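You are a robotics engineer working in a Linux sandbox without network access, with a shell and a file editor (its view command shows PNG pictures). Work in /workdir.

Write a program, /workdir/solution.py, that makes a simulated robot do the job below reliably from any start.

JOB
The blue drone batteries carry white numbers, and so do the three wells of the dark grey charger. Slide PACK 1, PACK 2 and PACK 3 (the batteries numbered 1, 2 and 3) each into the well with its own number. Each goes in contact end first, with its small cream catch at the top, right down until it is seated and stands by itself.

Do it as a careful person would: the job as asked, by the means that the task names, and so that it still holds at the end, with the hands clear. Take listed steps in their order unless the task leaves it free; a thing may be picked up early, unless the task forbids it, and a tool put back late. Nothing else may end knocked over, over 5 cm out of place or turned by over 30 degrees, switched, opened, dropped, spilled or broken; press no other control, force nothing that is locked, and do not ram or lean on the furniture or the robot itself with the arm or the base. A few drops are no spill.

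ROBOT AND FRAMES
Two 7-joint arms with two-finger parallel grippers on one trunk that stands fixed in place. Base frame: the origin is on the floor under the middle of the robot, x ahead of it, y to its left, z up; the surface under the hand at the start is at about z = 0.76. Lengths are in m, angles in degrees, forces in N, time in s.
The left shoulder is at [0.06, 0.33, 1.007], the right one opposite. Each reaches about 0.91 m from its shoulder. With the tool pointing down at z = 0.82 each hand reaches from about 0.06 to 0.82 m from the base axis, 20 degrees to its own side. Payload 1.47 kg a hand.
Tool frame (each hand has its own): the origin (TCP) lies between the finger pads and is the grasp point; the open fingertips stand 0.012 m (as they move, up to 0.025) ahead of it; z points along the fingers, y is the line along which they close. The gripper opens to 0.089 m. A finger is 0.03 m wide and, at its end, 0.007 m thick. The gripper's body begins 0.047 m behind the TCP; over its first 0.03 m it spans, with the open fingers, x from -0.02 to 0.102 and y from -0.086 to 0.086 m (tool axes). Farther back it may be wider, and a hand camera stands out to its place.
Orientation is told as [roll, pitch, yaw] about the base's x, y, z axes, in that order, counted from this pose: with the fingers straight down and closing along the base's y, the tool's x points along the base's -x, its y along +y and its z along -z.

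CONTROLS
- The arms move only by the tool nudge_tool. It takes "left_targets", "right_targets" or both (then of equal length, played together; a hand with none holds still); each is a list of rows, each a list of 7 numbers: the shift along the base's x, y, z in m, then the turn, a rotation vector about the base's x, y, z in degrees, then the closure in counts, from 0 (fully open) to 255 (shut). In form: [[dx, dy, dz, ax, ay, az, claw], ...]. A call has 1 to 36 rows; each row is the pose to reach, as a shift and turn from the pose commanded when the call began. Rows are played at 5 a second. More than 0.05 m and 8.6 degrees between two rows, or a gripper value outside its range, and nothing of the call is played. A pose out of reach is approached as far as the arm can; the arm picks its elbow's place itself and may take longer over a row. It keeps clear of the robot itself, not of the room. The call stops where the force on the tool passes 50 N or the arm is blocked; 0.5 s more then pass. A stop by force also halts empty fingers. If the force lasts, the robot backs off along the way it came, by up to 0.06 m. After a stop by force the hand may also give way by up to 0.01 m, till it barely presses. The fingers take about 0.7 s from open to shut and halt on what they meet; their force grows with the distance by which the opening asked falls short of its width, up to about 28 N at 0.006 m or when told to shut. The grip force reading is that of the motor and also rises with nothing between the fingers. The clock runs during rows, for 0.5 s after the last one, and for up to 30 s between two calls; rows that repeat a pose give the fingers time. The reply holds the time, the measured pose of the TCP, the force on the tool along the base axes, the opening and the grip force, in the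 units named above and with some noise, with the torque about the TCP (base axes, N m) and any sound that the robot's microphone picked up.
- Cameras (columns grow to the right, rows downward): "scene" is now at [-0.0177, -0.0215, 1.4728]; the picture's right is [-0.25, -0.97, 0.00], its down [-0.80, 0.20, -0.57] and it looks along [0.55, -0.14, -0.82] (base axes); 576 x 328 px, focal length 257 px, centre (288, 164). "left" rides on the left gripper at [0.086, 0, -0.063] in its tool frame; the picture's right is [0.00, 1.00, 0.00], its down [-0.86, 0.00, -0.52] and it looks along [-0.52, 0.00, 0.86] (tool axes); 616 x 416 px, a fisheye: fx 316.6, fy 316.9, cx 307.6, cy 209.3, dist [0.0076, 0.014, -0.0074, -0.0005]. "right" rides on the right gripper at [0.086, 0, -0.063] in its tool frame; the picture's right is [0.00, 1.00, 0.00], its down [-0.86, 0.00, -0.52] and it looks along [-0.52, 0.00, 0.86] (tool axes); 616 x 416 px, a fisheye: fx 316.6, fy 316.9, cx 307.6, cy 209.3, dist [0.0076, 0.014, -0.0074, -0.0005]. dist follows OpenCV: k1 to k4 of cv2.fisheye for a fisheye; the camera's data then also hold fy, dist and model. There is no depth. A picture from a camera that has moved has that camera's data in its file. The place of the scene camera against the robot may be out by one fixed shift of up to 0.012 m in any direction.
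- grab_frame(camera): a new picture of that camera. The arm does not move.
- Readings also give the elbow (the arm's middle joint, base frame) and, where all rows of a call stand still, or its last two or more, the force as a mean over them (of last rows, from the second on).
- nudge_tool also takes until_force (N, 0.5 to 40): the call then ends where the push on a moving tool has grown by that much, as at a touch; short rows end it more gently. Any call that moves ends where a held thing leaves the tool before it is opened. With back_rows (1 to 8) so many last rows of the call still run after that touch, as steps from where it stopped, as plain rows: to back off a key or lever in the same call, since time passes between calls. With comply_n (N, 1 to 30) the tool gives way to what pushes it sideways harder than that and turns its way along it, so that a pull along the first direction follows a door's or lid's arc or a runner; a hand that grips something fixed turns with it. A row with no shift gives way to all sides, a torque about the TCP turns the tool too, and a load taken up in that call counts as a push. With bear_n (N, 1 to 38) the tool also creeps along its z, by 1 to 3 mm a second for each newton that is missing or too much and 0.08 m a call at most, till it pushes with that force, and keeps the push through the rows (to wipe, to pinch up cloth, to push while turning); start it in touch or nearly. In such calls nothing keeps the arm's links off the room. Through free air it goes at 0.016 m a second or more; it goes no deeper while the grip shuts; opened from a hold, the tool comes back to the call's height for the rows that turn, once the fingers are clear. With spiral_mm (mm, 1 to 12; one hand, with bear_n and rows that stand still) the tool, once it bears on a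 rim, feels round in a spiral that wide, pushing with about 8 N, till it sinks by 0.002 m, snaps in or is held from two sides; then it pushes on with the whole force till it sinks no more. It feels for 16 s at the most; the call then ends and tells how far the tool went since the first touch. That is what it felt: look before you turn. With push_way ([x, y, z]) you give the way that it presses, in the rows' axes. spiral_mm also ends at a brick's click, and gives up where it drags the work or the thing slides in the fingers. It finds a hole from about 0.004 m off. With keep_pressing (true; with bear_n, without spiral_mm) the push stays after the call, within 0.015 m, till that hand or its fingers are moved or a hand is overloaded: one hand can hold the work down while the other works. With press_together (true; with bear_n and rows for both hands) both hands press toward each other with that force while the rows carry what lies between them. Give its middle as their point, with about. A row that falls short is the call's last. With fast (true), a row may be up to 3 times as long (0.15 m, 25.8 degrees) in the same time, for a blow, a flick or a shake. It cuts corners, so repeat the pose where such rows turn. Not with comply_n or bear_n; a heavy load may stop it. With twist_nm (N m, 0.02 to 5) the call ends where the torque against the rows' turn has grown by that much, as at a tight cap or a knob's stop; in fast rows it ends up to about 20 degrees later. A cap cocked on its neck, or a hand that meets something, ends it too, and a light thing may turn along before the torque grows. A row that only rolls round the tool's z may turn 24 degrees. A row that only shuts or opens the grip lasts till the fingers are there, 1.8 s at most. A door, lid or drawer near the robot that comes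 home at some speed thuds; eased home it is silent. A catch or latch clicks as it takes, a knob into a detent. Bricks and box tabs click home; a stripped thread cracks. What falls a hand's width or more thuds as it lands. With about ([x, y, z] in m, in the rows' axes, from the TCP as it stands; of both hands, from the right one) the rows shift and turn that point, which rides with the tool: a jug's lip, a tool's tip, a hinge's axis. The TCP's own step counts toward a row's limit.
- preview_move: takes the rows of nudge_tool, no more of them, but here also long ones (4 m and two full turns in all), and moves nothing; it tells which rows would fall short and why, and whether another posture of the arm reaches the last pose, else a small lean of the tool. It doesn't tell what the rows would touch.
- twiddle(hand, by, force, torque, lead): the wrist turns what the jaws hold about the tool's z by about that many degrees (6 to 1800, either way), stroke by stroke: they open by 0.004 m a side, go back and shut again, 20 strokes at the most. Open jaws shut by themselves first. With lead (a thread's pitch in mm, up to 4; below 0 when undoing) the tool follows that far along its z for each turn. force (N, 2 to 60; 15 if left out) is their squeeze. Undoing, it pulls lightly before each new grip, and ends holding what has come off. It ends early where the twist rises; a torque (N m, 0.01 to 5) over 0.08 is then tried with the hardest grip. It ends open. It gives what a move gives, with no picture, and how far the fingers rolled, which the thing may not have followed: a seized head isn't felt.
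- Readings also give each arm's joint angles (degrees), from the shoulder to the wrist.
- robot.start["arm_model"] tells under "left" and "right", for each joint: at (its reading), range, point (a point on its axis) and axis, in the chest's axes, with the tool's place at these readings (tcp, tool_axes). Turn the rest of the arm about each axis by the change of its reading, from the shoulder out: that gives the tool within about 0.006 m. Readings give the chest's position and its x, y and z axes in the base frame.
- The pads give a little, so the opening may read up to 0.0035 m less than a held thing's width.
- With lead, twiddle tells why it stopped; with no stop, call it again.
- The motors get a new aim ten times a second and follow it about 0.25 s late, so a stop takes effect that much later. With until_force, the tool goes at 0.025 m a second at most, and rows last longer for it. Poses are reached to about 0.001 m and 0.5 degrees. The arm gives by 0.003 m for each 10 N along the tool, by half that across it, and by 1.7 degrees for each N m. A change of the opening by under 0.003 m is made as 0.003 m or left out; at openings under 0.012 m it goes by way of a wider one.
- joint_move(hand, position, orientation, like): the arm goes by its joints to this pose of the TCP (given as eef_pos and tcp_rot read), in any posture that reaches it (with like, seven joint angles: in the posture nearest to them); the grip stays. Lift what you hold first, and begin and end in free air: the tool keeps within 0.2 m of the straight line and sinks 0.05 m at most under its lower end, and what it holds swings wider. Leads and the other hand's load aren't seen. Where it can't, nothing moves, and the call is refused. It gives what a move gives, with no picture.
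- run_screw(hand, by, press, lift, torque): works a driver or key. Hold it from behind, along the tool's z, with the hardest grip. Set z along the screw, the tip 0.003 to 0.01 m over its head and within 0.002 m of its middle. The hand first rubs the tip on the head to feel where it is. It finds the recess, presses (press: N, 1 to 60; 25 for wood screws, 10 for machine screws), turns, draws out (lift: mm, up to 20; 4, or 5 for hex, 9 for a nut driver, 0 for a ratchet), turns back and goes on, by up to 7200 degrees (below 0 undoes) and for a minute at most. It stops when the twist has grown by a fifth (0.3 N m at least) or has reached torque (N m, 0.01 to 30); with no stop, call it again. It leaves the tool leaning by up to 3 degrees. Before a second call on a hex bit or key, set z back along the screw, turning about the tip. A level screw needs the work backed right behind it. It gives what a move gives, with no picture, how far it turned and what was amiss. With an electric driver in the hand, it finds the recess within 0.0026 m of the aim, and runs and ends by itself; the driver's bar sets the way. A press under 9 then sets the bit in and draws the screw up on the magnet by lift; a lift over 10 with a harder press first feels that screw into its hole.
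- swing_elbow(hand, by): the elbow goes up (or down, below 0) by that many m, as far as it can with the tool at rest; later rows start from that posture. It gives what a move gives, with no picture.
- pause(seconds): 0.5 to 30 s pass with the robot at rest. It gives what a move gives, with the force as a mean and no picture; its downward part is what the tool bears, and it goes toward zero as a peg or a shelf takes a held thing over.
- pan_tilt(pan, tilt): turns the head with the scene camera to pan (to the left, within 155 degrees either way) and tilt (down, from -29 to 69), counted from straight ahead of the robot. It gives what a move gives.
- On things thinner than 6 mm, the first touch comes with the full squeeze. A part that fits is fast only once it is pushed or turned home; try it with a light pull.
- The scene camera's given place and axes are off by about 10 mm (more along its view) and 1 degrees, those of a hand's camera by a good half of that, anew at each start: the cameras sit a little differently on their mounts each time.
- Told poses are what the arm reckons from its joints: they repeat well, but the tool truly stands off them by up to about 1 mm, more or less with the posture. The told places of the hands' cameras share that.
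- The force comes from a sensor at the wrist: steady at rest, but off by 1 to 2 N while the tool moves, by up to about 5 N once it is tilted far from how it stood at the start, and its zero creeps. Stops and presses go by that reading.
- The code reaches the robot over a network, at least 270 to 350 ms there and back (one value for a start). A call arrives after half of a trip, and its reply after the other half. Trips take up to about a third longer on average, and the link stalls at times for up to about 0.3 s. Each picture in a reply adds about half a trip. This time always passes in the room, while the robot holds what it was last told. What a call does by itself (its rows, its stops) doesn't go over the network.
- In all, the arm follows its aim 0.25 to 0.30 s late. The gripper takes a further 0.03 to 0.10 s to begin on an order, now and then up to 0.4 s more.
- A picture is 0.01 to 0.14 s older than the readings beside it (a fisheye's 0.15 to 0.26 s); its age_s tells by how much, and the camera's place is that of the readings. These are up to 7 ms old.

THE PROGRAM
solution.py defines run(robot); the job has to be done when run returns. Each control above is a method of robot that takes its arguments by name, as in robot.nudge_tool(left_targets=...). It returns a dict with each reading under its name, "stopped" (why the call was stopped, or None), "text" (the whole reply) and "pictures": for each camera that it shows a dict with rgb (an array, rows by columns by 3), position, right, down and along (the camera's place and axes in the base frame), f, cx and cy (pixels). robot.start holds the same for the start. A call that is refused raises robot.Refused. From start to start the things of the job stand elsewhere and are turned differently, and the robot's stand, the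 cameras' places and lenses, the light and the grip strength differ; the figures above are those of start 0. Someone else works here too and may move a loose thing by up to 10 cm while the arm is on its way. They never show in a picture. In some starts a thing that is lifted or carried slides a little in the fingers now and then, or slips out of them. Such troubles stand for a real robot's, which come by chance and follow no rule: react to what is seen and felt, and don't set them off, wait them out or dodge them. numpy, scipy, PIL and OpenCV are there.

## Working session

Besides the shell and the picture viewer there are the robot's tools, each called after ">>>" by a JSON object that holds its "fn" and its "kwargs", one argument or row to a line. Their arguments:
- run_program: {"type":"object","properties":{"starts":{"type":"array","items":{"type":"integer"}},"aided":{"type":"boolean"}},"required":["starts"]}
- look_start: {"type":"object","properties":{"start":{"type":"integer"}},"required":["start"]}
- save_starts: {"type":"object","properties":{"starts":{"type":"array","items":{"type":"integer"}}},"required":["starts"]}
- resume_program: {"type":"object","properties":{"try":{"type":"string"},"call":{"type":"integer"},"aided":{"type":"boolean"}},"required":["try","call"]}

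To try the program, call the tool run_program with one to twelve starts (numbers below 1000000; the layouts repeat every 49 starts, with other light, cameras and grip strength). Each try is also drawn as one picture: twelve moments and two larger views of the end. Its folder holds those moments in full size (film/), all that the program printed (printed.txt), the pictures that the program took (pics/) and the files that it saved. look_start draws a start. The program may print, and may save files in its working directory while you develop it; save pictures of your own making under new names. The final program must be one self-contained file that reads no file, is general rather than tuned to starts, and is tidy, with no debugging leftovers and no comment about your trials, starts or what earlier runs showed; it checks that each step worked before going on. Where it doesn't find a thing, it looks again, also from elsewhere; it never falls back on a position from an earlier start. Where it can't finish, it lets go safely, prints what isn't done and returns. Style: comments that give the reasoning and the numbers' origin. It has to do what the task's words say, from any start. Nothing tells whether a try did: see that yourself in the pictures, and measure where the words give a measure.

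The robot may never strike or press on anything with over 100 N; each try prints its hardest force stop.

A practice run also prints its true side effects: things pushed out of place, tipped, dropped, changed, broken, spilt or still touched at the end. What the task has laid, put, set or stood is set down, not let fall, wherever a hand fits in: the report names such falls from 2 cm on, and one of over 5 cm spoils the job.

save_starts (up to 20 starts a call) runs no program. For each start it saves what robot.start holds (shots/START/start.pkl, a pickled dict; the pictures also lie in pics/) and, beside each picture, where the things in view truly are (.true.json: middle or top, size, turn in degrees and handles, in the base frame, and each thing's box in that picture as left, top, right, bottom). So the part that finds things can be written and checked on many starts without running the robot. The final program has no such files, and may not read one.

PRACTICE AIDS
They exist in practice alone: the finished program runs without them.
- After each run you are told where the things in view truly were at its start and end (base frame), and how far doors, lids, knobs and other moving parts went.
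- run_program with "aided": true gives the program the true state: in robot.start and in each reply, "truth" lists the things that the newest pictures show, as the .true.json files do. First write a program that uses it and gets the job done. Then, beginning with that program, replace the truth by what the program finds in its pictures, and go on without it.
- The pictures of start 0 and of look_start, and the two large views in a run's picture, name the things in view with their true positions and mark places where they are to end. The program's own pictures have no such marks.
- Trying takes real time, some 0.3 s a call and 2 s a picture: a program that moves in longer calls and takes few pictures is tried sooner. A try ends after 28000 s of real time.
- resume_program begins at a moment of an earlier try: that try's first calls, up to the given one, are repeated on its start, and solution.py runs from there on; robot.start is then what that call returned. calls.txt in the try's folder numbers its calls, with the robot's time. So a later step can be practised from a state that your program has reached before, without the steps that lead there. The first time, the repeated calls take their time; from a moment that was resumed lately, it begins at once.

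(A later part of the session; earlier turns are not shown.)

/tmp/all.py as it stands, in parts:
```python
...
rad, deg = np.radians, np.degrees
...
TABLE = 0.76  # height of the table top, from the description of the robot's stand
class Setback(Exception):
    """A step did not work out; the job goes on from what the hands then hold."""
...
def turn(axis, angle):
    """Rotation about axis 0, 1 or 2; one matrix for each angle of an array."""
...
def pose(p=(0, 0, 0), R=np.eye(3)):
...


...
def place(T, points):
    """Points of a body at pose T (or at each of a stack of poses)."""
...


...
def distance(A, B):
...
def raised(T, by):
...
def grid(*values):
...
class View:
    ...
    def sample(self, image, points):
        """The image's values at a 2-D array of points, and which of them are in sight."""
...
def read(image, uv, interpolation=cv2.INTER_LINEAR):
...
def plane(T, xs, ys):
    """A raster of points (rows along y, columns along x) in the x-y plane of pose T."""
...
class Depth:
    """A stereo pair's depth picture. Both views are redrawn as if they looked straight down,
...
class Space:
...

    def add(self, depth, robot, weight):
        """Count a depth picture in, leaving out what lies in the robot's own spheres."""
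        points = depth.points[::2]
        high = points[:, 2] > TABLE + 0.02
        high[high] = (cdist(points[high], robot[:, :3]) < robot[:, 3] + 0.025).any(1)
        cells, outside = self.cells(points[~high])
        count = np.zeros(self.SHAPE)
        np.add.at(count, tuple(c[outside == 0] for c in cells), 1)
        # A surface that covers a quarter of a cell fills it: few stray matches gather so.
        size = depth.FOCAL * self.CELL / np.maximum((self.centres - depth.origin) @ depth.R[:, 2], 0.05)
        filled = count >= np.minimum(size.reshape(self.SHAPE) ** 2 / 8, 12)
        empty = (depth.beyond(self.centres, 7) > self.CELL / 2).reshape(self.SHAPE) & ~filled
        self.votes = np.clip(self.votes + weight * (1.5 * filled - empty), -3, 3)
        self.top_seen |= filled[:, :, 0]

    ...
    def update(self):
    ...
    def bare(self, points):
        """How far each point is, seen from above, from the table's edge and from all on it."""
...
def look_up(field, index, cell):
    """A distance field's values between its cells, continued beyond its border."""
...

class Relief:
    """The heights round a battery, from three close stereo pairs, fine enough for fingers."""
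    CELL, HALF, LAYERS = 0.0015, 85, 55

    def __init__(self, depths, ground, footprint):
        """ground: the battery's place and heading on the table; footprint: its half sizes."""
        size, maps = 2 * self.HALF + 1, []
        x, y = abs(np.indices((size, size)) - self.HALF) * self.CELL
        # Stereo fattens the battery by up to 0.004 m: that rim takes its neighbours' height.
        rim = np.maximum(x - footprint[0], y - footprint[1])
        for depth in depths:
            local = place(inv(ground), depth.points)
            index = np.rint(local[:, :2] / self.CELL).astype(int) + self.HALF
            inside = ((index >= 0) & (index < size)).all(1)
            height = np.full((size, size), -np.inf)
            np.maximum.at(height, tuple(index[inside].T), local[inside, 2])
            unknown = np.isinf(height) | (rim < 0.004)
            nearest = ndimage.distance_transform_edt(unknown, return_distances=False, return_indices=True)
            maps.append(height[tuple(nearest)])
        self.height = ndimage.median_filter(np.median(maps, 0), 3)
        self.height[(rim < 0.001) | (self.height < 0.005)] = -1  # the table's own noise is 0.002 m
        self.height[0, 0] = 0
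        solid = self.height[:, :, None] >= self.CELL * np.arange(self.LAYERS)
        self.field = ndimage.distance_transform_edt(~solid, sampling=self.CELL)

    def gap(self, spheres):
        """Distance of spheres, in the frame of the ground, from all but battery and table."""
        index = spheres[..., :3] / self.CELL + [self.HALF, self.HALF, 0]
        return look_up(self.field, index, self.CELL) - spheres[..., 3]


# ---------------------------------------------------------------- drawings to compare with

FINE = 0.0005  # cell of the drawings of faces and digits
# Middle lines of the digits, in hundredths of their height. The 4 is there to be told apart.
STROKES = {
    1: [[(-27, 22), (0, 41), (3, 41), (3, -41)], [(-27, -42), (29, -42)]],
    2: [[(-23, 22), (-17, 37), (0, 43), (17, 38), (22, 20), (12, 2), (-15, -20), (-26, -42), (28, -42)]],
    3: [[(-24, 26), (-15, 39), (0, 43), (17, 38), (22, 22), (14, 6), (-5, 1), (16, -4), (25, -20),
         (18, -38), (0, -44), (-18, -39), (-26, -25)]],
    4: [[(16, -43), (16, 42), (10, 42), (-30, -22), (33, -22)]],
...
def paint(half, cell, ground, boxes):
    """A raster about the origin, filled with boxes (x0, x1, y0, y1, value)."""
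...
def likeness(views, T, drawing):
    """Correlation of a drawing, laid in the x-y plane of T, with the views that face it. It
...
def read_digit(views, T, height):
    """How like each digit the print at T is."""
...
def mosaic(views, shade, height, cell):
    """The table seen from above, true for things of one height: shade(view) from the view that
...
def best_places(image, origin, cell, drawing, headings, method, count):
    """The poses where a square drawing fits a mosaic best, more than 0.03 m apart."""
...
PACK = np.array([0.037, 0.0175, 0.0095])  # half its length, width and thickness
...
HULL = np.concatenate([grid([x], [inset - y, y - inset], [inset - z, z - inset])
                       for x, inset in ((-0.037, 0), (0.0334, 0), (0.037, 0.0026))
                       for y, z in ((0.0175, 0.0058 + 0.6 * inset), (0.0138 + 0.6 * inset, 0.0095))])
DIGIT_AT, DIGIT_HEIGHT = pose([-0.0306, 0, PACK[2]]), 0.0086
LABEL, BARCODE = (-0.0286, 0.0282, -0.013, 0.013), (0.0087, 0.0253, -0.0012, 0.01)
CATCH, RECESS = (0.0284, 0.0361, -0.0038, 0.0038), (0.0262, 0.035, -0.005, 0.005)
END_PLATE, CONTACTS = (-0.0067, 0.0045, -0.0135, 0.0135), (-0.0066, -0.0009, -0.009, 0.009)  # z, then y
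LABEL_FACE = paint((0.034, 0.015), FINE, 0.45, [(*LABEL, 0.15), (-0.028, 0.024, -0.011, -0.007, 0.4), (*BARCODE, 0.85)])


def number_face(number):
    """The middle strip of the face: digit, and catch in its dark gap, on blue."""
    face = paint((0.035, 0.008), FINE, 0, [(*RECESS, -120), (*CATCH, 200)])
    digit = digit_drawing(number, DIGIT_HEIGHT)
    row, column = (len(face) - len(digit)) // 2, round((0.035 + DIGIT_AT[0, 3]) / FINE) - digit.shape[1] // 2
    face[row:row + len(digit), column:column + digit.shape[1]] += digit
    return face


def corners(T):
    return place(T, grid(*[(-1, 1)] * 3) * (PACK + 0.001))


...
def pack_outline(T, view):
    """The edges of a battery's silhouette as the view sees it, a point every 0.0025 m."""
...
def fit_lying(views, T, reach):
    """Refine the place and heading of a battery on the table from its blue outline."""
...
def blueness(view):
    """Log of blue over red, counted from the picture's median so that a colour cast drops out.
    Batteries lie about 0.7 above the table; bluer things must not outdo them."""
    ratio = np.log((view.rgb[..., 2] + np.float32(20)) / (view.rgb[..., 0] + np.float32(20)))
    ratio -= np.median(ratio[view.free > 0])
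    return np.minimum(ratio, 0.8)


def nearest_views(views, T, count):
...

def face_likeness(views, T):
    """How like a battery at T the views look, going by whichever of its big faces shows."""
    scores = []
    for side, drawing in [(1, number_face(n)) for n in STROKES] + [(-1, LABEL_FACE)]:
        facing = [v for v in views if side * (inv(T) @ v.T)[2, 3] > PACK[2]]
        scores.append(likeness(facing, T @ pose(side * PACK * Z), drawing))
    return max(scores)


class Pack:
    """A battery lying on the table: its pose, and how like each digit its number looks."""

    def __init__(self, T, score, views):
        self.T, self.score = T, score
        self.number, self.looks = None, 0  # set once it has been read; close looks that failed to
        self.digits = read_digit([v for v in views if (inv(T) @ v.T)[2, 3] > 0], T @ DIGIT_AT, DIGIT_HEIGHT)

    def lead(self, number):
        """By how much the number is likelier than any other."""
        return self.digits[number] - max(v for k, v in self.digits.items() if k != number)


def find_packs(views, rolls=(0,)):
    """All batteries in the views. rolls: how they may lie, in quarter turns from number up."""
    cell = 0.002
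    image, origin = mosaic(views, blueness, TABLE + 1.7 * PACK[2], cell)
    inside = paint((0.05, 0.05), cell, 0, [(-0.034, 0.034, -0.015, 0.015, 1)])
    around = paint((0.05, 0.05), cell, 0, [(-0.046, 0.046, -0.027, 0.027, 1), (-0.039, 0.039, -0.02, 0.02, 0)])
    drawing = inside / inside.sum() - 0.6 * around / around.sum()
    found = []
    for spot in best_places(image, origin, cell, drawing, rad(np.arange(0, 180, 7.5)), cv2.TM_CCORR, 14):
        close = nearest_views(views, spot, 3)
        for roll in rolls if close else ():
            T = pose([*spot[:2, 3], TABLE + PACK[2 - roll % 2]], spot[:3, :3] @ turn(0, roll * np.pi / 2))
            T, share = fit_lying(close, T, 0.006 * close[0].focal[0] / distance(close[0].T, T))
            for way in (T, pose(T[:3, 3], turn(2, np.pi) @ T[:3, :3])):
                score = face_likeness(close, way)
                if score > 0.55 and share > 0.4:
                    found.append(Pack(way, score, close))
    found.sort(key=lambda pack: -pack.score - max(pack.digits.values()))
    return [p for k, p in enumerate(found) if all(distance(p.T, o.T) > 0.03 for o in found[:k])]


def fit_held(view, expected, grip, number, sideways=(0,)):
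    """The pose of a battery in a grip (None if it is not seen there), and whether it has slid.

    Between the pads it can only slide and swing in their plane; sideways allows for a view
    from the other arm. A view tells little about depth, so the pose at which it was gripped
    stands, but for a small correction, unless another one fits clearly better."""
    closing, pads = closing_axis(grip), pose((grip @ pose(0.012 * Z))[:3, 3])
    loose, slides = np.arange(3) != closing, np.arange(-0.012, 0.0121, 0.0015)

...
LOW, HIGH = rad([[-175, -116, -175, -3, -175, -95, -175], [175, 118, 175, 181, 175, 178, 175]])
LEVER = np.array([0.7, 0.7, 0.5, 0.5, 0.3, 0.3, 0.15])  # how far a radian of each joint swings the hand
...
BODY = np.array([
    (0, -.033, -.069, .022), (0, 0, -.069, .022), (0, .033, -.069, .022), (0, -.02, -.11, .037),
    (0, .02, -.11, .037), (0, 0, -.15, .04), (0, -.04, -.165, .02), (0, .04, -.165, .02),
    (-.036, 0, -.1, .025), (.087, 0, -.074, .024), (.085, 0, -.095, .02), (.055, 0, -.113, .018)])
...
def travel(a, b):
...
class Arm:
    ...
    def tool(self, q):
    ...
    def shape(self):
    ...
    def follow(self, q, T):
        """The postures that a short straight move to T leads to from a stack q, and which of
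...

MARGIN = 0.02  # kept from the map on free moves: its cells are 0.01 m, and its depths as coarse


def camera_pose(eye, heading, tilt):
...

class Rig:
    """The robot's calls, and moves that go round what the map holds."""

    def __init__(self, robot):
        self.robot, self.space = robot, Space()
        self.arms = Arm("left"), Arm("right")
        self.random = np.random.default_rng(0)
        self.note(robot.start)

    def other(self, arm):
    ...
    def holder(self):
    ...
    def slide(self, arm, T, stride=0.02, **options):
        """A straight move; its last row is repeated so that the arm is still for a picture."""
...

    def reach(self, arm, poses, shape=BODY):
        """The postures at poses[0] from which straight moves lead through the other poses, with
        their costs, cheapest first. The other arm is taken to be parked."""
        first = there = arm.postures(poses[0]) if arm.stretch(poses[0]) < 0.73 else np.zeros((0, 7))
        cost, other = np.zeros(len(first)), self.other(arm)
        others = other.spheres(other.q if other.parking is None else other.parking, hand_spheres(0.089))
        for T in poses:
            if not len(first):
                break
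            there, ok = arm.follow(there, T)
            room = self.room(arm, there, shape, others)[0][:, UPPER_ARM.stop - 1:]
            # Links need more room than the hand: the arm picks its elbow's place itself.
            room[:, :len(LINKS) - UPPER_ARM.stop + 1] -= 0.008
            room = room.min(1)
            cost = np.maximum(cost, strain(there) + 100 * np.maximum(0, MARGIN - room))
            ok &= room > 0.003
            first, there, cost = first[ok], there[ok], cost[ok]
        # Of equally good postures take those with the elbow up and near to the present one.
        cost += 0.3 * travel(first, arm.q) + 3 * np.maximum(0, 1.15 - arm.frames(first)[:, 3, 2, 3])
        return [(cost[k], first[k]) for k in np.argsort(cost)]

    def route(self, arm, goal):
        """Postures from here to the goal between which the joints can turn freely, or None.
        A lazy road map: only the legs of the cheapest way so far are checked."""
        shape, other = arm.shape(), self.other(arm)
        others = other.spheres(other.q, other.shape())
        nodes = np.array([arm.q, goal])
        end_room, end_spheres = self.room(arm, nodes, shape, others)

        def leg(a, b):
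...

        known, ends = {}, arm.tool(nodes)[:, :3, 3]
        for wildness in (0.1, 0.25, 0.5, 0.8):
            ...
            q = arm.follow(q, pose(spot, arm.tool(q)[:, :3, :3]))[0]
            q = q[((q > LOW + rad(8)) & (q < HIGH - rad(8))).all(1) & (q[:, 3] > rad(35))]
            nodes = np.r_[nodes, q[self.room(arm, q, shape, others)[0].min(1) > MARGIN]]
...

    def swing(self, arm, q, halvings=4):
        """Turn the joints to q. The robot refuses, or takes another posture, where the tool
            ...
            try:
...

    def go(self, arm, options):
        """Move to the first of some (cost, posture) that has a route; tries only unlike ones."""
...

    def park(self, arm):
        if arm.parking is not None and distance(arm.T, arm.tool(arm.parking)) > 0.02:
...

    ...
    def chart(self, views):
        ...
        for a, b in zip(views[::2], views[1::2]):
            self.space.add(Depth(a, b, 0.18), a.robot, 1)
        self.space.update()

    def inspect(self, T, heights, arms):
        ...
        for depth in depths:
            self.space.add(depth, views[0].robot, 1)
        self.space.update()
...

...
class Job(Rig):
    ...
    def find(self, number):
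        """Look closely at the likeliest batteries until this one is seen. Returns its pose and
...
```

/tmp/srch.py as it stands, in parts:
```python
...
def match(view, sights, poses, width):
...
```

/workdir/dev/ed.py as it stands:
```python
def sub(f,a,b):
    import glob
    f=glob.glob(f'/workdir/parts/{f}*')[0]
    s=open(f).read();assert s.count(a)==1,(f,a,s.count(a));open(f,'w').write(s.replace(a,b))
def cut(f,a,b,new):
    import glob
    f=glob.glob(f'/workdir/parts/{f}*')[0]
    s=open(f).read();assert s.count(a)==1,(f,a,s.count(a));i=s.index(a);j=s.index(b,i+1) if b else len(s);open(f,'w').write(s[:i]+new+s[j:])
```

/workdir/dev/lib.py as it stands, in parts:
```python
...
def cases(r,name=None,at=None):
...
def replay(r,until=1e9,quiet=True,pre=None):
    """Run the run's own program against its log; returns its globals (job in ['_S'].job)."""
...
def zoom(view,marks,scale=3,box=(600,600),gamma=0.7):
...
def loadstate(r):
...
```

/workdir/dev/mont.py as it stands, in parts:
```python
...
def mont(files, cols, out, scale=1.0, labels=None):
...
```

```bash
cd /workdir && cat > dev/feat.py <<'E'
exec(open('/workdir/dev/lib.py').read())
part=int(sys.argv[1])
CATCH_D=paint((0.0062,0.009),FINE,0,[(RECESS[0]-.0305,RECESS[1]-.0305,*RECESS[2:],-120),(CATCH[0]-.0305,CATCH[1]-.0305,*CATCH[2:],200)])
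out=[]
fs=sorted(glob.glob('/tmp/pk/*.pkl'));runs=sorted({f.rsplit('_',1)[0] for f in fs})[part::2]
for f in fs:
    if f.rsplit('_',1)[0] not in runs: continue
    r,at,a,B=pickle.load(open(f,'rb'));views=next(cases(r,'find_packs',(at,))).v
    cell = 0.002
    image, origin = mosaic(views, blueness, TABLE + 1.7 * PACK[2], cell)
    inside = paint((0.05, 0.05), cell, 0, [(-0.034, 0.034, -0.015, 0.015, 1)])
    around = paint((0.05, 0.05), cell, 0, [(-0.046, 0.046, -0.027, 0.027, 1), (-0.039, 0.039, -0.02, 0.02, 0)])
    drawing = inside / inside.sum() - 0.6 * around / around.sum()
    for rank,spot in enumerate(best_places(image, origin, cell, drawing, rad(np.arange(0, 180, 7.5)), cv2.TM_CCORR, 14)):
        close = nearest_views(views, spot, 3)
        if not close: continue
        T = pose([*spot[:2, 3], TABLE + PACK[2]], spot[:3, :3])
        T, share = fit_lying(close, T, 0.006 * close[0].focal[0] / distance(close[0].T, T))
        top=plane(T@pose(PACK*Z),np.linspace(-.03,.03,16),np.linspace(-.013,.013,8))
        blue=np.mean([ (v.sample(blueness(v),top)[0]>0.3).mean() for v in close]);mb=np.mean([np.median(v.sample(blueness(v),top)[0]) for v in close])
        t=min(B,key=lambda t:norm(np.array(t['centre'][:2])-T[:2,3]));d=norm(np.array(t['centre'][:2])-T[:2,3])
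        ways=[]
        for way in (T, pose(T[:3, 3], turn(2, np.pi) @ T[:3, :3])):
            dg=read_digit(close,way@DIGIT_AT,DIGIT_HEIGHT)
            ways.append((max(dg.values()),likeness(close,way@pose([.0305,0,PACK[2]]),CATCH_D),max(likeness(close,way@pose(PACK*Z),number_face(n)) for n in STROKES),likeness(close,way@turn4@pose(-PACK*Z),LABEL_FACE) if (turn4:=pose(R=turn(0,np.pi))) is not None else 0,(deg(np.arctan2(way[1,0],way[0,0]))-t['yaw']+180)%360-180))
        out.append(dict(r=r,at=at,n=len(views),rank=rank,share=share,blue=blue,mb=mb,d=d,tilt=t['tilt'],ways=np.array(ways),T=T,dist=distance(close[0].T,T),B=B))
pickle.dump(out,open(f'/tmp/feat{part}.pkl','wb'))
E
(python dev/feat.py 0 & python dev/feat.py 1; wait) 2>&1 | tail -5
cat > /tmp/a.py <<'E'
import pickle,numpy as np
np.set_printoptions(precision=2,suppress=True,linewidth=170)
O=sum((pickle.load(open(f'/tmp/feat{k}.pkl','rb')) for k in (0,1)),[])
for survey in (1,0):
    S=[o for o in O if (o['n']>3)==survey]
    P=[o for o in S if o['d']<0.012 and o['tilt']<5];N=[o for o in S if o['d']>0.05]
    print('survey' if survey else 'close',len(P),len(N))
    def row(o):
        w=o['ways'][(o['ways'][:,0]+o['ways'][:,1]).argmax()];return [o['share'],o['blue'],o['mb'],*w[:4],o['rank'],o['dist']]
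    A=np.array([row(o) for o in P]);Bn=np.array([row(o) for o in N])
    print('        share blue mb digit catch face label rank dist')
    for p in (0,2,10,50): print('pos',p,np.percentile(A,p,axis=0))
    for p in (100,99,95,80): print('neg',p,np.percentile(Bn,p,axis=0))
    print('yaw',np.unique(np.round([abs(o['ways'][(o['ways'][:,0]+o['ways'][:,1]).argmax()][4]) for o in P],-1),return_counts=True))
    print('weak pos')
    for o in sorted(P,key=lambda o:row(o)[3]+row(o)[4]+o['share'])[:7]: print(' ',o['r'],o['at'],o['T'][:2,3],np.array(row(o)),round(o['d']*1e3,1))
    print('strong neg')
    for o in sorted(N,key=lambda o:-max(row(o)[3],row(o)[4])-o['share'])[:7]: print(' ',o['r'],o['at'],o['T'][:2,3],np.array(row(o)))
E
python /tmp/a.py
```

```text
survey 76 212
        share blue mb digit catch face label rank dist
pos 0 [ 0.68  0.79  0.42  0.77  0.22  0.22 -0.23  0.    0.45]
pos 2 [ 0.7   0.88  0.43  0.78  0.24  0.27 -0.18  0.    0.46]
pos 10 [ 0.77  0.96  0.46  0.82  0.76  0.68 -0.13  0.    0.47]
pos 50 [ 0.88  0.98  0.56  0.89  0.91  0.87 -0.01  3.    0.5 ]
neg 100 [ 0.99  1.    0.8   0.96  0.96  0.94  0.43 13.    0.8 ]
neg 99 [ 0.98  1.    0.8   0.96  0.95  0.93  0.39 13.    0.78]
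neg 95 [ 0.65  1.    0.8   0.85  0.55  0.43  0.3  13.    0.76]
neg 80 [ 0.51  0.97  0.56  0.68  0.34  0.2   0.18 11.    0.68]
yaw (array([0.]), array([76]))
weak pos
  013_start39 45 [0.61 0.43] [ 0.83  1.    0.62  0.89  0.23  0.3  -0.13  3.    0.51] 1.6
  013_start39 229 [0.61 0.43] [ 0.84  0.99  0.58  0.89  0.25  0.25 -0.13  5.    0.51] 2.2
  013_start39 285 [0.61 0.43] [ 0.89  1.    0.56  0.9   0.22  0.22 -0.15  7.    0.49] 1.6
  013_start39 172 [0.61 0.43] [ 0.82  0.99  0.57  0.88  0.32  0.36 -0.12  4.    0.51] 1.5
  013_start39 110 [0.62 0.43] [ 0.77  0.98  0.57  0.88  0.53  0.31 -0.1   9.    0.53] 3.8
  013_start7 292 [ 0.77 -0.58] [ 0.68  0.79  0.43  0.85  0.72  0.51 -0.23  5.    0.56] 3.0
  013_start2 44 [ 0.43 -0.46] [ 0.68  0.97  0.45  0.77  0.8   0.75 -0.05  5.    0.5 ] 2.3
strong neg
  013_start8 45 [0.82 0.01] [0.99 0.98 0.57 0.96 0.96 0.92 0.05 1.   0.52]
  013_start7 47 [ 0.87 -0.03] [0.99 0.98 0.58 0.96 0.96 0.92 0.08 1.   0.53]
  013_start2 44 [0.82 0.06] [0.98 0.98 0.54 0.96 0.95 0.93 0.07 2.   0.51]
  013_start0 47 [0.82 0.06] [0.96 0.97 0.5  0.96 0.95 0.93 0.14 2.   0.51]
  013_start6 45 [0.82 0.06] [0.95 0.98 0.58 0.96 0.96 0.94 0.12 1.   0.51]
  013_start7 220 [ 0.87 -0.04] [0.78 0.97 0.57 0.93 0.93 0.92 0.09 1.   0.55]
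  013_start39 45 [0.36 0.99] [0.61 0.66 0.72 0.86 0.37 0.01 0.23 8.   0.63]
close 106 590
        share blue mb digit catch face label rank dist
pos 0 [ 0.58  0.91  0.38  0.42  0.45  0.38 -0.24  0.    0.19]
pos 2 [ 0.66  0.91  0.39  0.54  0.55  0.46 -0.23  0.    0.19]
pos 10 [ 0.79  0.97  0.43  0.92  0.83  0.62 -0.17  0.    0.19]
pos 50 [ 0.88  0.98  0.53  0.95  0.9   0.81 -0.05  0.    0.19]
neg 100 [ 0.9   1.    0.68  0.96  0.77  0.83  0.44 13.    0.42]
neg 99 [ 0.65  1.    0.53  0.69  0.62  0.36  0.39 13.    0.4 ]
neg 95 [ 0.56  0.98  0.38  0.57  0.46  0.25  0.28 13.    0.38]
neg 80 [ 0.46  0.68  0.33  0.47  0.32  0.14  0.17 11.    0.31]
yaw (array([0.]), array([106]))
weak pos
  013_start7 170 [ 0.9  -0.23] [0.83 1.   0.63 0.42 0.88 0.67 0.01 1.   0.27] 5.9
  013_start7 227 [ 0.77 -0.58] [ 0.66  0.91  0.42  0.95  0.55  0.5  -0.19  0.    0.19] 0.5
  013_start7 250 [ 0.77 -0.58] [ 0.78  0.91  0.42  0.94  0.46  0.45 -0.18  6.    0.24] 1.3
  013_start7 81 [ 0.77 -0.58] [ 0.78  0.91  0.43  0.95  0.45  0.42 -0.23  0.    0.19] 0.9
  013_start12 59 [ 0.33 -0.61] [ 0.75  0.98  0.58  0.71  0.76  0.68 -0.12  0.    0.2 ] 3.0
  013_start6 95 [ 0.43 -0.46] [ 0.8   0.98  0.52  0.53  0.9   0.72 -0.14  0.    0.32] 6.5
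  013_start11 62 [ 0.87 -0.41] [ 0.64  0.96  0.57  0.73  0.93  0.79 -0.09  1.    0.31] 4.5
strong neg
  013_start9 252 [ 0.82 -0.04] [ 0.9   0.98  0.62  0.96  0.77  0.81 -0.01  1.    0.31]
  013_start9 245 [ 0.82 -0.04] [0.87 0.98 0.62 0.96 0.77 0.82 0.01 1.   0.31]
  013_start9 238 [ 0.82 -0.04] [0.82 0.98 0.62 0.96 0.77 0.83 0.03 1.   0.31]
  013_start11 85 [0.56 0.12] [ 0.53  0.92  0.43  0.69  0.33  0.26 -0.19  9.    0.21]
  013_start8 69 [0.59 0.09] [ 0.56  0.98  0.47  0.66  0.37  0.21 -0.1  12.    0.22]
  013_start0 205 [0.61 0.03] [0.73 0.99 0.41 0.45 0.   0.   0.   1.   0.3 ]
  013_start7 356 [ 0.4  -0.41] [ 0.56  0.    0.12  0.58  0.25  0.09 -0.28 12.    0.25]
```

```bash
cd /workdir && cp -r parts /tmp/parts_013 && cat > /tmp/e.py <<'E'
exec(open('/workdir/dev/ed.py').read())
cut('p5','def number_face(number):','def corners(T):','')
sub('p5','''(*BARCODE, 0.85)])

''','''(*BARCODE, 0.85)])
CATCH_AT = pose([0.0305, 0, PACK[2]])
CATCH_FACE = paint((0.0062, 0.009), FINE, 0, np.array([(*RECESS, -120), (*CATCH, 200)]) - [0.0305, 0.0305, 0, 0, 0])

''')
cut('p5','def face_likeness(views, T):','def fit_held(','''class Pack:
    """A battery lying on the table at T, and how well the views bear that out."""

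    def __init__(self, T, views=(), number=None):
        self.T, self.number = T, number
        self.eyes = []  # from where it has been looked at in vain
        front, back = ([v for v in views if side * (inv(T) @ v.T)[2, 3] > PACK[2]] for side in (1, -1))
        self.digits = read_digit(front, T @ DIGIT_AT, DIGIT_HEIGHT)
        # Digit or catch may be hidden under something, so the better of the two counts double.
        marks = sorted([max(self.digits.values()), likeness(front, T @ CATCH_AT, CATCH_FACE)])
        self.score = max((marks[0] + 2 * marks[1]) / 3, likeness(back, T @ pose(-PACK * Z), LABEL_FACE))

    def lead(self, number):
        """By how much the number is likelier than any other."""
        return self.digits[number] - max(v for k, v in self.digits.items() if k != number)


def find_packs(views, rolls=(0,)):
    """All batteries in the views. rolls: how they may lie, in quarter turns from number up."""
    cell = 0.002
    image, origin = mosaic(views, blueness, TABLE + 1.7 * PACK[2], cell)
    inside = paint((0.05, 0.05), cell, 0, [(-0.034, 0.034, -0.015, 0.015, 1)])
    around = paint((0.05, 0.05), cell, 0, [(-0.046, 0.046, -0.027, 0.027, 1), (-0.039, 0.039, -0.02, 0.02, 0)])
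    drawing = inside / inside.sum() - 0.6 * around / around.sum()
    found = []
    for spot in best_places(image, origin, cell, drawing, rad(np.arange(0, 180, 7.5)), cv2.TM_CCORR, 14):
        close = nearest_views(views, spot, 3)
        for roll in rolls if close else ():
            T = pose([*spot[:2, 3], TABLE + PACK[2 - roll % 2]], spot[:3, :3] @ turn(0, roll * np.pi / 2))
            T, share = fit_lying(close, T, 0.006 * close[0].focal[0] / distance(close[0].T, T))
            rim = place(T, HULL * 0.8)[None]
            blue = np.mean([v.sample(blueness(v), rim)[0] > 0.25 for v in close])
            if share > 0.45 and blue > 0.4:
                found += [Pack(way, close) for way in (T, pose(T[:3, 3], turn(2, np.pi) @ T[:3, :3]))]
    found = sorted((pack for pack in found if pack.score > 0.6), key=lambda pack: -pack.score)
    return [p for k, p in enumerate(found) if all(distance(p.T, o.T) > 0.03 for o in found[:k])]


''')
sub('p5','''            rim = place(T, HULL * 0.8)[None]
            blue = np.mean([v.sample(blueness(v), rim)[0] > 0.25 for v in close])
            if share > 0.45 and blue > 0.4:''','''            body = place(T, grid(*[np.linspace(-0.8, 0.8, 5)] * 3) * PACK)[None]
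            blue = np.mean([v.sample(blueness(v), body)[0] > 0.25 for v in close])
            if share > 0.45 and blue > (0.6 if roll == 0 else 0.25):  # the label covers much of the blue''')
E
python /tmp/e.py; cat > dev/t_packs.py <<'E'
exec(open('/workdir/dev/lib.py').read())
part=int(sys.argv[1])
fs=sorted(glob.glob('/tmp/pk/*.pkl'));runs=sorted({f.rsplit('_',1)[0] for f in fs})[part::2];n=0
for f in fs:
    if f.rsplit('_',1)[0] not in runs: continue
    r,at,a,B=pickle.load(open(f,'rb'));views=next(cases(r,'find_packs',(at,))).v
    P=find_packs(views,*a)
    for t in B:
        c=np.array(t['centre']);m=[p for p in P if norm(p.T[:2,3]-c[:2])<0.012]
        if c[2]>0.79: continue
        n+=1
        if not m:
            if len(views)>3 or norm(views[0].T[:2,3]-c[:2])<0.12: print('MISS',r,at,len(views),c,t['tilt'])
        elif m[0].score<0.7 or t['tilt']>5 or abs((deg(np.arctan2(m[0].T[1,0],m[0].T[0,0]))-t['yaw']+180)%360-180)>6: print('weak',r,at,len(views),c,t['tilt'],t['yaw'],round(m[0].score,2),m[0].T[2,:3].round(1),round(deg(np.arctan2(m[0].T[1,0],m[0].T[0,0]))))
    for p in P:
        if all(norm(p.T[:2,3]-t['centre'][:2])>0.012 for t in B) and max(p.digits,key=p.digits.get)!=4: print('false',r,at,len(views),p.T[:3,3].round(2),round(p.score,2),round(p.T[2,2]))
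print(n)
E
(python dev/t_packs.py 0 > /tmp/o0 & python dev/t_packs.py 1 > /tmp/o1; wait) 2>&1 | tail -5; cat /tmp/o0 /tmp/o1 | cut -c1-120
```

```text
MISS 013_start0 164 3 [0.82  0.06  0.769] 0
MISS 013_start6 95 3 [ 0.675 -0.677  0.769] 0
weak 013_start8 255 3 [ 0.451 -0.427  0.769] 179 156.0 0.77 [ 0. -0. -1.] 156
135
false 013_start11 46 16 [0.66 0.03 0.77] 0.6 1
false 013_start2 44 16 [ 0.61 -1.1   0.77] 0.62 1
weak 013_start39 172 16 [0.612 0.425 0.769] 0 -5.0 0.7 [0. 0. 1.] -4
weak 013_start39 229 14 [0.612 0.425 0.769] 0 -5.0 0.68 [ 0. -0.  1.] -4
false 013_start39 229 14 [0.75 1.11 0.77] 0.6 1
weak 013_start39 285 16 [0.612 0.425 0.769] 0 -5.0 0.67 [0. 0. 1.] -4
weak 013_start39 45 16 [0.612 0.425 0.769] 0 -5.0 0.67 [0. 0. 1.] -4
MISS 013_start5 181 3 [ 0.82  -0.04   0.769] 0
MISS 013_start7 148 16 [ 0.766 -0.583  0.769] 0
false 013_start7 220 16 [ 1.03 -1.1   0.77] 0.69 1
false 013_start7 220 16 [ 0.63 -0.09  0.77] 0.62 1
MISS 013_start7 349 16 [ 0.766 -0.583  0.769] 0
false 013_start7 47 16 [ 0.63 -0.09  0.77] 0.64 1
false 013_start9 46 16 [0.58 0.04 0.77] 0.66 1
false 013_start9 46 16 [ 0.59 -0.09  0.77] 0.64 1
181
```

```bash
cd /workdir && cat > /tmp/a.py <<'E'
exec(open('/workdir/dev/lib.py').read())
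ims=[]
for r,at,c in (('013_start0',164,(0.82,0.06)),('013_start6',95,(0.675,-0.677)),('013_start5',181,(0.82,-0.04)),('013_start7',148,(0.766,-0.583)),('013_start7',349,(0.766,-0.583)),('013_start39',45,(0.612,0.425))):
    views=next(cases(r,'find_packs',(at,))).v
    cell = 0.002
    image, origin = mosaic(views, blueness, TABLE + 1.7 * PACK[2], cell)
    inside = paint((0.05, 0.05), cell, 0, [(-0.034, 0.034, -0.015, 0.015, 1)])
    around = paint((0.05, 0.05), cell, 0, [(-0.046, 0.046, -0.027, 0.027, 1), (-0.039, 0.039, -0.02, 0.02, 0)])
    drawing = inside / inside.sum() - 0.6 * around / around.sum()
    S=best_places(image, origin, cell, drawing, rad(np.arange(0, 180, 7.5)), cv2.TM_CCORR, 30)
    k=int(np.argmin([norm(s[:2,3]-c) for s in S]));spot=S[k];close=nearest_views(views,spot,3)
    T = pose([*spot[:2, 3], TABLE + PACK[2]], spot[:3, :3])
    if close:
        T, share = fit_lying(close, T, 0.006 * close[0].focal[0] / distance(close[0].T, T))
        body = place(T, grid(*[np.linspace(-0.8, 0.8, 5)] * 3) * PACK)[None]
        blue = np.mean([v.sample(blueness(v), body)[0] > 0.25 for v in close])
        print(r,k,spot[:2,3]-c,T[:2,3]-c,share,blue,[round(Pack(w,close).score,2) for w in (T, pose(T[:3, 3], turn(2, np.pi) @ T[:3, :3]))])
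    else: print(r,k,'no close');close=views
    ims.append(cv2.resize(zoom(close[0],[(T,pack_outline(T,close[0]),(0,0,255))],3 if len(views)>3 else 2,(400,400)),(400,400)))
mont(ims,3,'v/a.png')
E
python /tmp/a.py
```

```text
013_start0 1 no close
013_start6 1 no close
013_start5 1 no close
013_start7 19 [0.002 0.003] [0.0008 0.0023] 0.7489361702127659 0.9173333333333333 [np.float64(0.54), np.float64(0.53)]
013_start7 17 [0.002 0.003] [0.0008 0.0027] 0.728448275862069 0.9333333333333333 [np.float64(0.67), np.float64(0.42)]
013_start39 3 [0.    0.003] [0.0006 0.0015] 0.826271186440678 0.9973333333333333 [np.float64(0.36), np.float64(0.67)]
```

View /workdir/v/a.png

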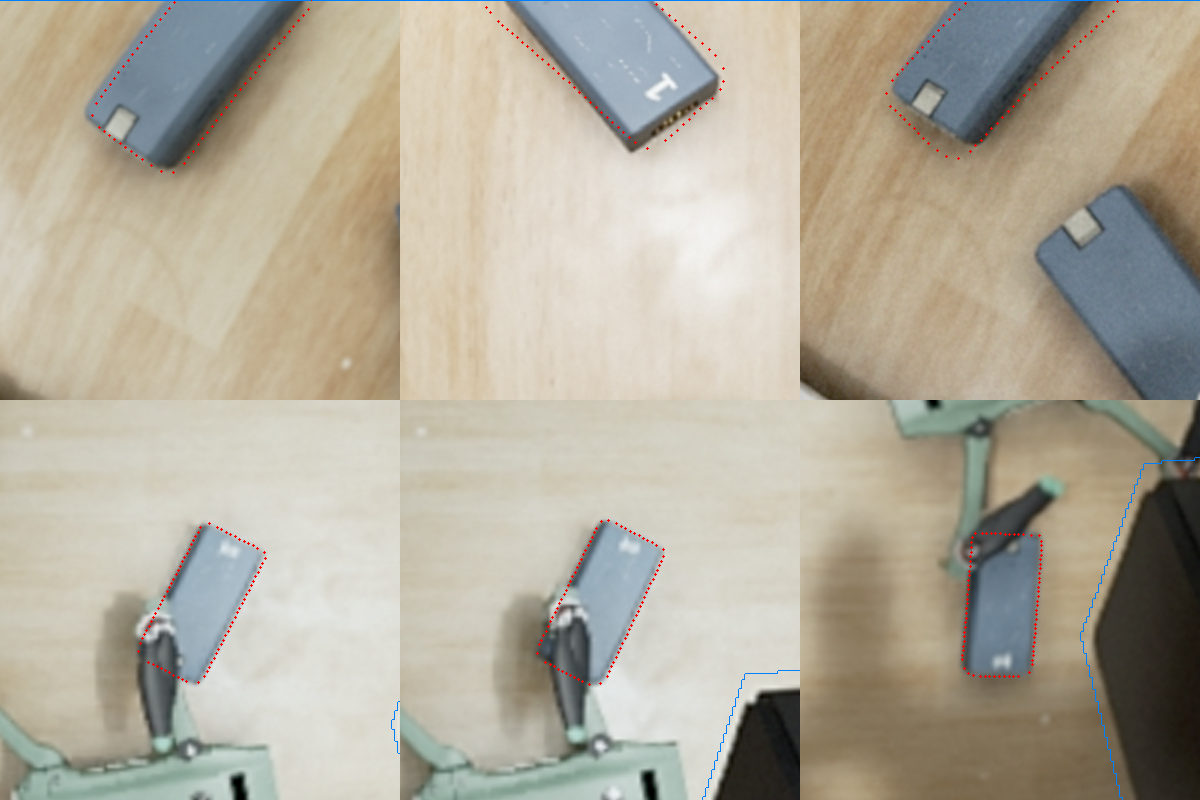

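```bash
cd /workdir && cat > /tmp/e.py <<'E'
exec(open('/workdir/dev/ed.py').read())
sub('p5','''            if share > 0.45 and blue > (0.6 if roll == 0 else 0.25):  # the label covers much of the blue
                found += [Pack(way, close) for way in (T, pose(T[:3, 3], turn(2, np.pi) @ T[:3, :3]))]
    found = sorted((pack for pack in found if pack.score > 0.6), key=lambda pack: -pack.score)
''','''            if share > 0.45 and blue > (0.6 if roll == 0 else 0.25):  # the label covers much of the blue
                ways = [Pack(way, close) for way in (T, pose(T[:3, 3], turn(2, np.pi) @ T[:3, :3]))]
                found += [pack for pack in ways if pack.score > 0.5 and pack.score + share > 1.22]
    found.sort(key=lambda pack: -pack.score)
''')
sub('p5','cv2.TM_CCORR, 14):','cv2.TM_CCORR, 6 + len(views)):')
sub('p5','''    Batteries lie about 0.7 above the table; bluer things must not outdo them."""''','''    Batteries lie 0.4 to 0.7 above the table; bluer things must not outdo them."""''')
sub('p5','mosaic(views, blueness, TABLE + 1.7 * PACK[2], cell)','mosaic(views, lambda v: blueness(v).clip(0, 0.45), TABLE + 1.7 * PACK[2], cell)')
sub('p5','- 0.6 * around / around.sum()','- 0.7 * around / around.sum()')
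E
python /tmp/e.py; (python dev/t_packs.py 0 > /tmp/o0 & python dev/t_packs.py 1 > /tmp/o1; wait) 2>&1 | tail -5; cat /tmp/o0 /tmp/o1 | cut -c1-120 | grep -v "weak 013_start39"
cat > dev/planset.py <<'E'
exec(open('/workdir/dev/lib.py').read())
import os
os.makedirs('/tmp/pl',exist_ok=True)
for r in sys.argv[1:]:
    def pre(G):
        old=G['Job'].plan_pick
        def f(job,T,relief,number,tk):
            if relief:
                sp=dict(job.space.__dict__);sp.pop('centres')
                st=dict(space=sp,arms=[a.__dict__ for a in job.arms],goal=None,charger=job.charger,wells=job.wells,seated=job.seated,packs=[p.__dict__ for p in job.packs or []],T=T,number=number,run=r,at=len(G['_S'].log)-1)
                pickle.dump(st,open(f"/tmp/pl/{r}_{st['at']}.pkl",'wb'))
            return old(job,T,relief,number,tk)
        G['Job'].plan_pick=f
    replay(r,pre=pre)
E
nohup python dev/planset.py 013_start7 013_start9 013_start2 013_start4 013_start5 > /tmp/p0 2>&1 &
nohup python dev/planset.py 013_start3 013_start11 013_start6 013_start8 013_start0 013_start12 > /tmp/p1 2>&1 &
```

```text
MISS 013_start0 164 3 [0.82  0.06  0.769] 0
false 013_start3 46 16 [ 0.75 -0.22  0.77] 0.52 1
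MISS 013_start6 95 3 [ 0.675 -0.677  0.769] 0
weak 013_start8 255 3 [ 0.451 -0.427  0.769] 179 156.0 0.77 [ 0. -0. -1.] 156
135
false 013_start39 172 16 [0.94 1.05 0.77] 0.58 1
false 013_start39 172 16 [ 0.75 -0.02  0.77] 0.51 1
MISS 013_start5 181 3 [ 0.82  -0.04   0.769] 0
weak 013_start7 148 16 [ 0.766 -0.583  0.769] 0 152.0 0.54 [0. 0. 1.] 152
weak 013_start7 349 16 [ 0.766 -0.583  0.769] 0 152.0 0.67 [ 0. -0.  1.] 152
181
```

```bash
cd /workdir && cat > /tmp/e.py <<'E'
exec(open('/workdir/dev/ed.py').read())
cut('p4','class Relief:',None,'''class Relief:
    """The heights round a lying battery, from three close stereo pairs, fine enough for fingers.
    Its frame is that of the ground under the battery."""
    CELL, HALF, LAYERS = 0.0015, 85, 55

    def __init__(self, depths, ground, half):
        size, maps = 2 * self.HALF + 1, []
        x, y = abs(np.indices((size, size)) - self.HALF) * self.CELL
        rim = np.maximum(x - half[0], y - half[1])
        for depth in depths:
            local = place(inv(ground), depth.points)
            index = np.rint(local[:, :2] / self.CELL).astype(int) + self.HALF
            inside = ((index >= 0) & (index < size)).all(1)
            height = np.full((size, size), -np.inf)
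            np.maximum.at(height, tuple(index[inside].T), local[inside, 2])
            # Stereo fattens the battery by up to 0.004 m: that rim takes its neighbours' height.
            own = (rim < 0.004) & (height < 2 * half[2] + 0.008)
            nearest = ndimage.distance_transform_edt(np.isinf(height) | own, return_distances=False, return_indices=True)
            maps.append(np.where(own & (rim < 0.001), 0, height[tuple(nearest)]))
        self.height = ndimage.median_filter(np.median(maps, 0), 3)
        # The table's own noise is 0.002 m, and a patch under 40 mm2 is a stray match.
        labels, _ = ndimage.label(self.height > 0.005)
        self.height[(labels == 0) | (np.bincount(labels.ravel())[labels] * self.CELL ** 2 < 40e-6)] = -1
        self.way_out = self.find_way_out(half, rim > 0.002)
        self.height[0, 0] = 0
        solid = self.height[:, :, None] >= self.CELL * np.arange(self.LAYERS)
        self.field = ndimage.distance_transform_edt(~solid, sampling=self.CELL)

    def find_way_out(self, half, beside):
        """The shortest slide over bare table that brings the battery out from under whatever
        overhangs it, with 0.005 m to spare; none if nothing does, or if there is no such slide."""
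        lengths, headings = np.arange(0, 0.081, 0.005), rad(np.arange(0, 360, 15))
        shifts = lengths[:, None, None] * turn(2, headings)[:, :, 0]
        footprint = grid(np.linspace(-1, 1, 25), np.linspace(-1, 1, 12)) * (half[:2] - 0.001)
        cells = tuple(np.moveaxis(np.rint((shifts[:, :, None, :2] + footprint) / self.CELL).astype(int) + self.HALF, -1, 0))
        covered = (self.height > 0)[cells].any(2)
        stopped = np.logical_or.accumulate(((self.height > 0) & beside)[cells].any(2))
        free = ~(covered | stopped)
        ways = np.argwhere(free[1:] & free[:-1])
        return shifts[1:][tuple(ways[0])] if covered[0, 0] and len(ways) else np.zeros(3)

    def gap(self, spheres):
        """Distance of spheres from all but battery and table."""
        index = spheres[..., :3] / self.CELL + [self.HALF, self.HALF, 0]
        return look_up(self.field, index, self.CELL) - spheres[..., 3]

''')
sub('p4','''    def add(self, depth, robot, weight):
        """Count a depth picture in, leaving out what lies in the robot's own spheres."""''','''    def add(self, depth, robot, trust):
        """Count a depth picture in, leaving out what lies in the robot's own spheres. A cell
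        seen filled outweighs `trust` views that see it empty."""''')
sub('p4','self.votes + weight * (1.5 * filled - empty)','self.votes + trust * filled - empty')
sub('p7','self.space.add(Depth(a, b, 0.18), a.robot, 1)','self.space.add(Depth(a, b, 0.18), a.robot, 1.5)')
sub('p7','''            self.space.add(depth, views[0].robot, 1)''','''            self.space.add(depth, views[0].robot, 1)  # the hand's own shadow causes stray matches''')

cut('p7','    def route(self, arm, goal):','    def swing(','')
sub('p7','''class Rig:''','''class Router:
    """Finds postures from an arm's own to a goal between which its joints can turn freely."""

    def __init__(self, rig, arm, goal):
        other = rig.other(arm)
        self.rig, self.arm, self.random = rig, arm, rig.random
        self.shape, self.others = arm.shape(), other.spheres(other.q, other.shape())
        self.nodes, self.legs = np.array([arm.q, goal]), {}
        self.end_room, self.end_spheres = rig.room(arm, self.nodes, self.shape, self.others)

    def free(self, q):
        """Which postures keep the margin. Where an end of the route is tight, that margin grows
        only with the way from there."""
        room, spheres = self.rig.room(self.arm, q, self.shape, self.others)
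        away = norm(spheres[:, None, :, :3] - self.end_spheres[..., :3], axis=-1)
        return (room >= np.minimum(MARGIN, (self.end_room - 0.004 + 0.15 * away).min(1))).all(1)

    def cost(self, a, b):
        """What a leg costs. A battery is carried low and, where it can be, over bare table."""
        q, space, risk = joint_line(a, b), self.rig.space, 0
        if not self.free(q).all():
            return np.inf
        if self.arm.grip is not None:
            at = (self.arm.tool(q) @ inv(self.arm.grip))[:, :3, 3]
            risk = np.mean(5 * (at[:, 2] - TABLE) + 30 * np.maximum(0, 0.05 - space.bare(at))
                           + 10 * ~space.on_table[space.cells(at)[0][:2]])
        return travel(a, b) * (1 + risk) + 0.3

    def scatter(self, wildness):
        """Add postures near the straight way, and some with the tool right above its ends."""
        arm, (first, last) = self.arm, self.nodes[:2]
        share = self.random.uniform(-0.2, 1.2, (50, 1)).clip(0, 1)
        spread = wildness * np.sqrt(np.sin(np.pi * share).clip(0))
        q = first + share * (last - first) + spread * self.random.normal(size=(50, 7)) * (1 - LEVER)
        ends = arm.tool(self.nodes[:2])[:, :3, 3]
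        spot = ends[0] + share * (ends[1] - ends[0]) + 0.2 * spread * self.random.normal(size=(50, 3))
        spot[:, 2] += self.random.uniform(0, 0.15 + 0.3 * wildness, 50)
        q = arm.follow(q, pose(spot, arm.tool(q)[:, :3, :3]))[0]
        q = q[((q > LOW + rad(8)) & (q < HIGH - rad(8))).all(1) & (q[:, 3] > rad(35))]
        self.nodes = np.r_[self.nodes, q[self.free(q)]]

    def grow(self):
        """Grow a tree of free legs from each end until they meet (RRT-Connect), and keep only
        the branches that do."""
        def extend(tree, target, longest):
            branch = tree[travel(np.array([branch[-1] for branch in tree]), target).argmin()]
            share = min(1, longest / max(travel(branch[-1], target), 1e-6))
            q = joint_line(branch[-1], branch[-1] + share * (target - branch[-1]))
            count = np.logical_and.accumulate(self.free(q)).sum()
            if count > 2:
                tree.append(branch + [q[-1] if count == len(q) else q[count - 2]])
            return count > 2, count == len(q)

        trees = [[self.nodes[0]]], [[self.nodes[1]]]
        for k in range(1500):
            one, other = trees[k % 2], trees[1 - k % 2]
            target = self.random.uniform(np.maximum(LOW + rad(8), rad(35) * (np.arange(7) == 3) + LOW), HIGH - rad(8))
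            if extend(one, target, 0.7)[0] and extend(other, one[-1][-1], np.inf)[1]:
                self.nodes = np.array([*self.nodes[:2], *one[-1][1:], *other[-1][1:-1]])
                self.legs = {}
                return

    def search(self, checks):
        """A lazy road map: only the legs of the cheapest way so far are checked."""
        costs = travel(self.nodes[:, None], self.nodes) * (1 if self.arm.grip is None else 2) + 0.3
        for _ in range(checks):
            for (i, j), cost in self.legs.items():
                costs[i, j] = costs[j, i] = cost
            lengths, before = dijkstra(costs, indices=1, return_predecessors=True)
            if np.isinf(lengths[0]):
                break
            path = [0]
            while path[-1] != 1:
                path.append(before[path[-1]])
            fresh = [(i, j) for i, j in zip(path, path[1:]) if (i, j) not in self.legs]
            if not fresh:
                return self.nodes[path[1:]]
            self.legs.update({(i, j): self.cost(self.nodes[i], self.nodes[j]) for i, j in fresh})
        return None

    def near_route(self):
        for wildness in (0.1, 0.3, 0.7):
            self.scatter(wildness)
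            if (path := self.search(60)) is not None:
                break
        return path

    def any_route(self):
        self.grow()
        return self.search(400)


class Rig:''')
sub('p7','''class Router:''','''def joint_line(a, b):
    """Postures from a to b, so close together that no part moves more than 0.025 m."""
    return np.linspace(a, b, 3 + int(abs(b - a) @ LEVER / 0.025))


class Router:''')
cut('p7','    def go(self, arm, options):','    def park(','''    def route(self, arm, options):
        """A route to the first of some (cost, posture) that has one; tries only unlike ones."""
        routers = []
        for _, goal in options:
            if len(routers) < 3 and all(travel(goal, router.nodes[1]) > 0.5 for router in routers):
                routers.append(Router(self, arm, goal))
        paths = (find(router) for find in (Router.near_route, Router.any_route) for router in routers)
        return next((path for path in paths if path is not None), None)

    def go(self, arm, options):
        path = self.route(arm, options)
        if path is None and options and arm.T[2, 3] < TABLE + 0.3:
            # Stray matches in the map can shut the hand in; feel the way up out of them.
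            self.slide(arm, raised(arm.T, 0.08), 0.004, until_force=4)
            path = self.route(arm, options)
        if path is None:
            raise Setback(f"no free way for the {arm.hand} arm")
        for q in path:
            self.swing(arm, q)

''')
sub('p7','''            target = self.random.uniform(np.maximum(LOW + rad(8), rad(35) * (np.arange(7) == 3) + LOW), HIGH - rad(8))
            if extend(one, target, 0.7)[0]''','''            if extend(one, self.random.uniform(*ROOMY), 0.7)[0]''')
sub('p7','''        q = q[((q > LOW + rad(8)) & (q < HIGH - rad(8))).all(1) & (q[:, 3] > rad(35))]''','''        q = q[((q > ROOMY[0]) & (q < ROOMY[1])).all(1)]''')
sub('p7','''as coarse
''','''as coarse
ROOMY = LOW + rad([8, 8, 8, 38, 8, 8, 8]), HIGH - rad(8)  # joint ranges for routes; the elbow stays bent
''')
sub('p7','def reach(self, arm, poses, shape=BODY):','def reach(self, arm, poses, shape=BODY, near=None):')
sub('p7','''with the elbow up and near to the present one.
        cost += 0.3 * travel(first, arm.q) + 3''','''with the elbow up and near to the present one.
        cost += 0.3 * travel(first, arm.q) if near is None else travel(first, near)
        cost += 3''')
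sub('p7','''cheapest first. The other arm is taken to be parked."""''','''cheapest first. near: the posture that is to follow with a load, if any.
        The other arm is taken to be parked."""''')
E
python /tmp/e.py; cat > /tmp/a.py <<'E'
exec(open('/workdir/dev/lib.py').read())
for r in ('013_start2','013_start6','013_start12'):
    job=loadstate(r);arm=job.holder()
    for k in range(3):
        R=Router(job,arm,job.goal);t=time.process_time();p=R.near_route();t1=time.process_time();p2=R.any_route()
        print(r,None if p is None else len(p),round(t1-t,1),None if p2 is None else len(p2),round(time.process_time()-t1,1),None if p2 is None else arm.tool(p2)[:,:3,3].round(2).tolist())
E
python /tmp/a.py; cat /tmp/p0 /tmp/p1; ls /tmp/pl | wc -l
```

```text
013_start2 None 0.6 None 5.6 None
013_start2 None 0.7 None 5.6 None
013_start2 None 0.6 None 5.3 None
013_start6 None 0.4 5 0.8 [[0.55, -0.77, 0.84], [0.56, -0.7, 0.83], [0.69, -0.73, 0.99], [0.56, -0.99, 1.22], [0.8, -0.57, 0.84]]
013_start6 None 0.4 4 0.6 [[0.55, -0.76, 0.84], [0.59, -0.7, 0.83], [0.7, -0.62, 1.11], [0.8, -0.57, 0.84]]
013_start6 None 0.7 4 0.9 [[0.55, -0.76, 0.84], [0.58, -0.65, 0.82], [0.78, -0.48, 1.19], [0.8, -0.57, 0.84]]
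013_start12 None 1.2 2 0.2 [[0.65, 0.31, 1.09], [0.44, -0.13, 0.93]]
013_start12 None 1.2 2 0.1 [[0.4, -0.11, 1.07], [0.44, -0.13, 0.93]]
013_start12 None 1.2 2 0.1 [[0.51, 0.2, 1.01], [0.44, -0.13, 0.93]]
9
```

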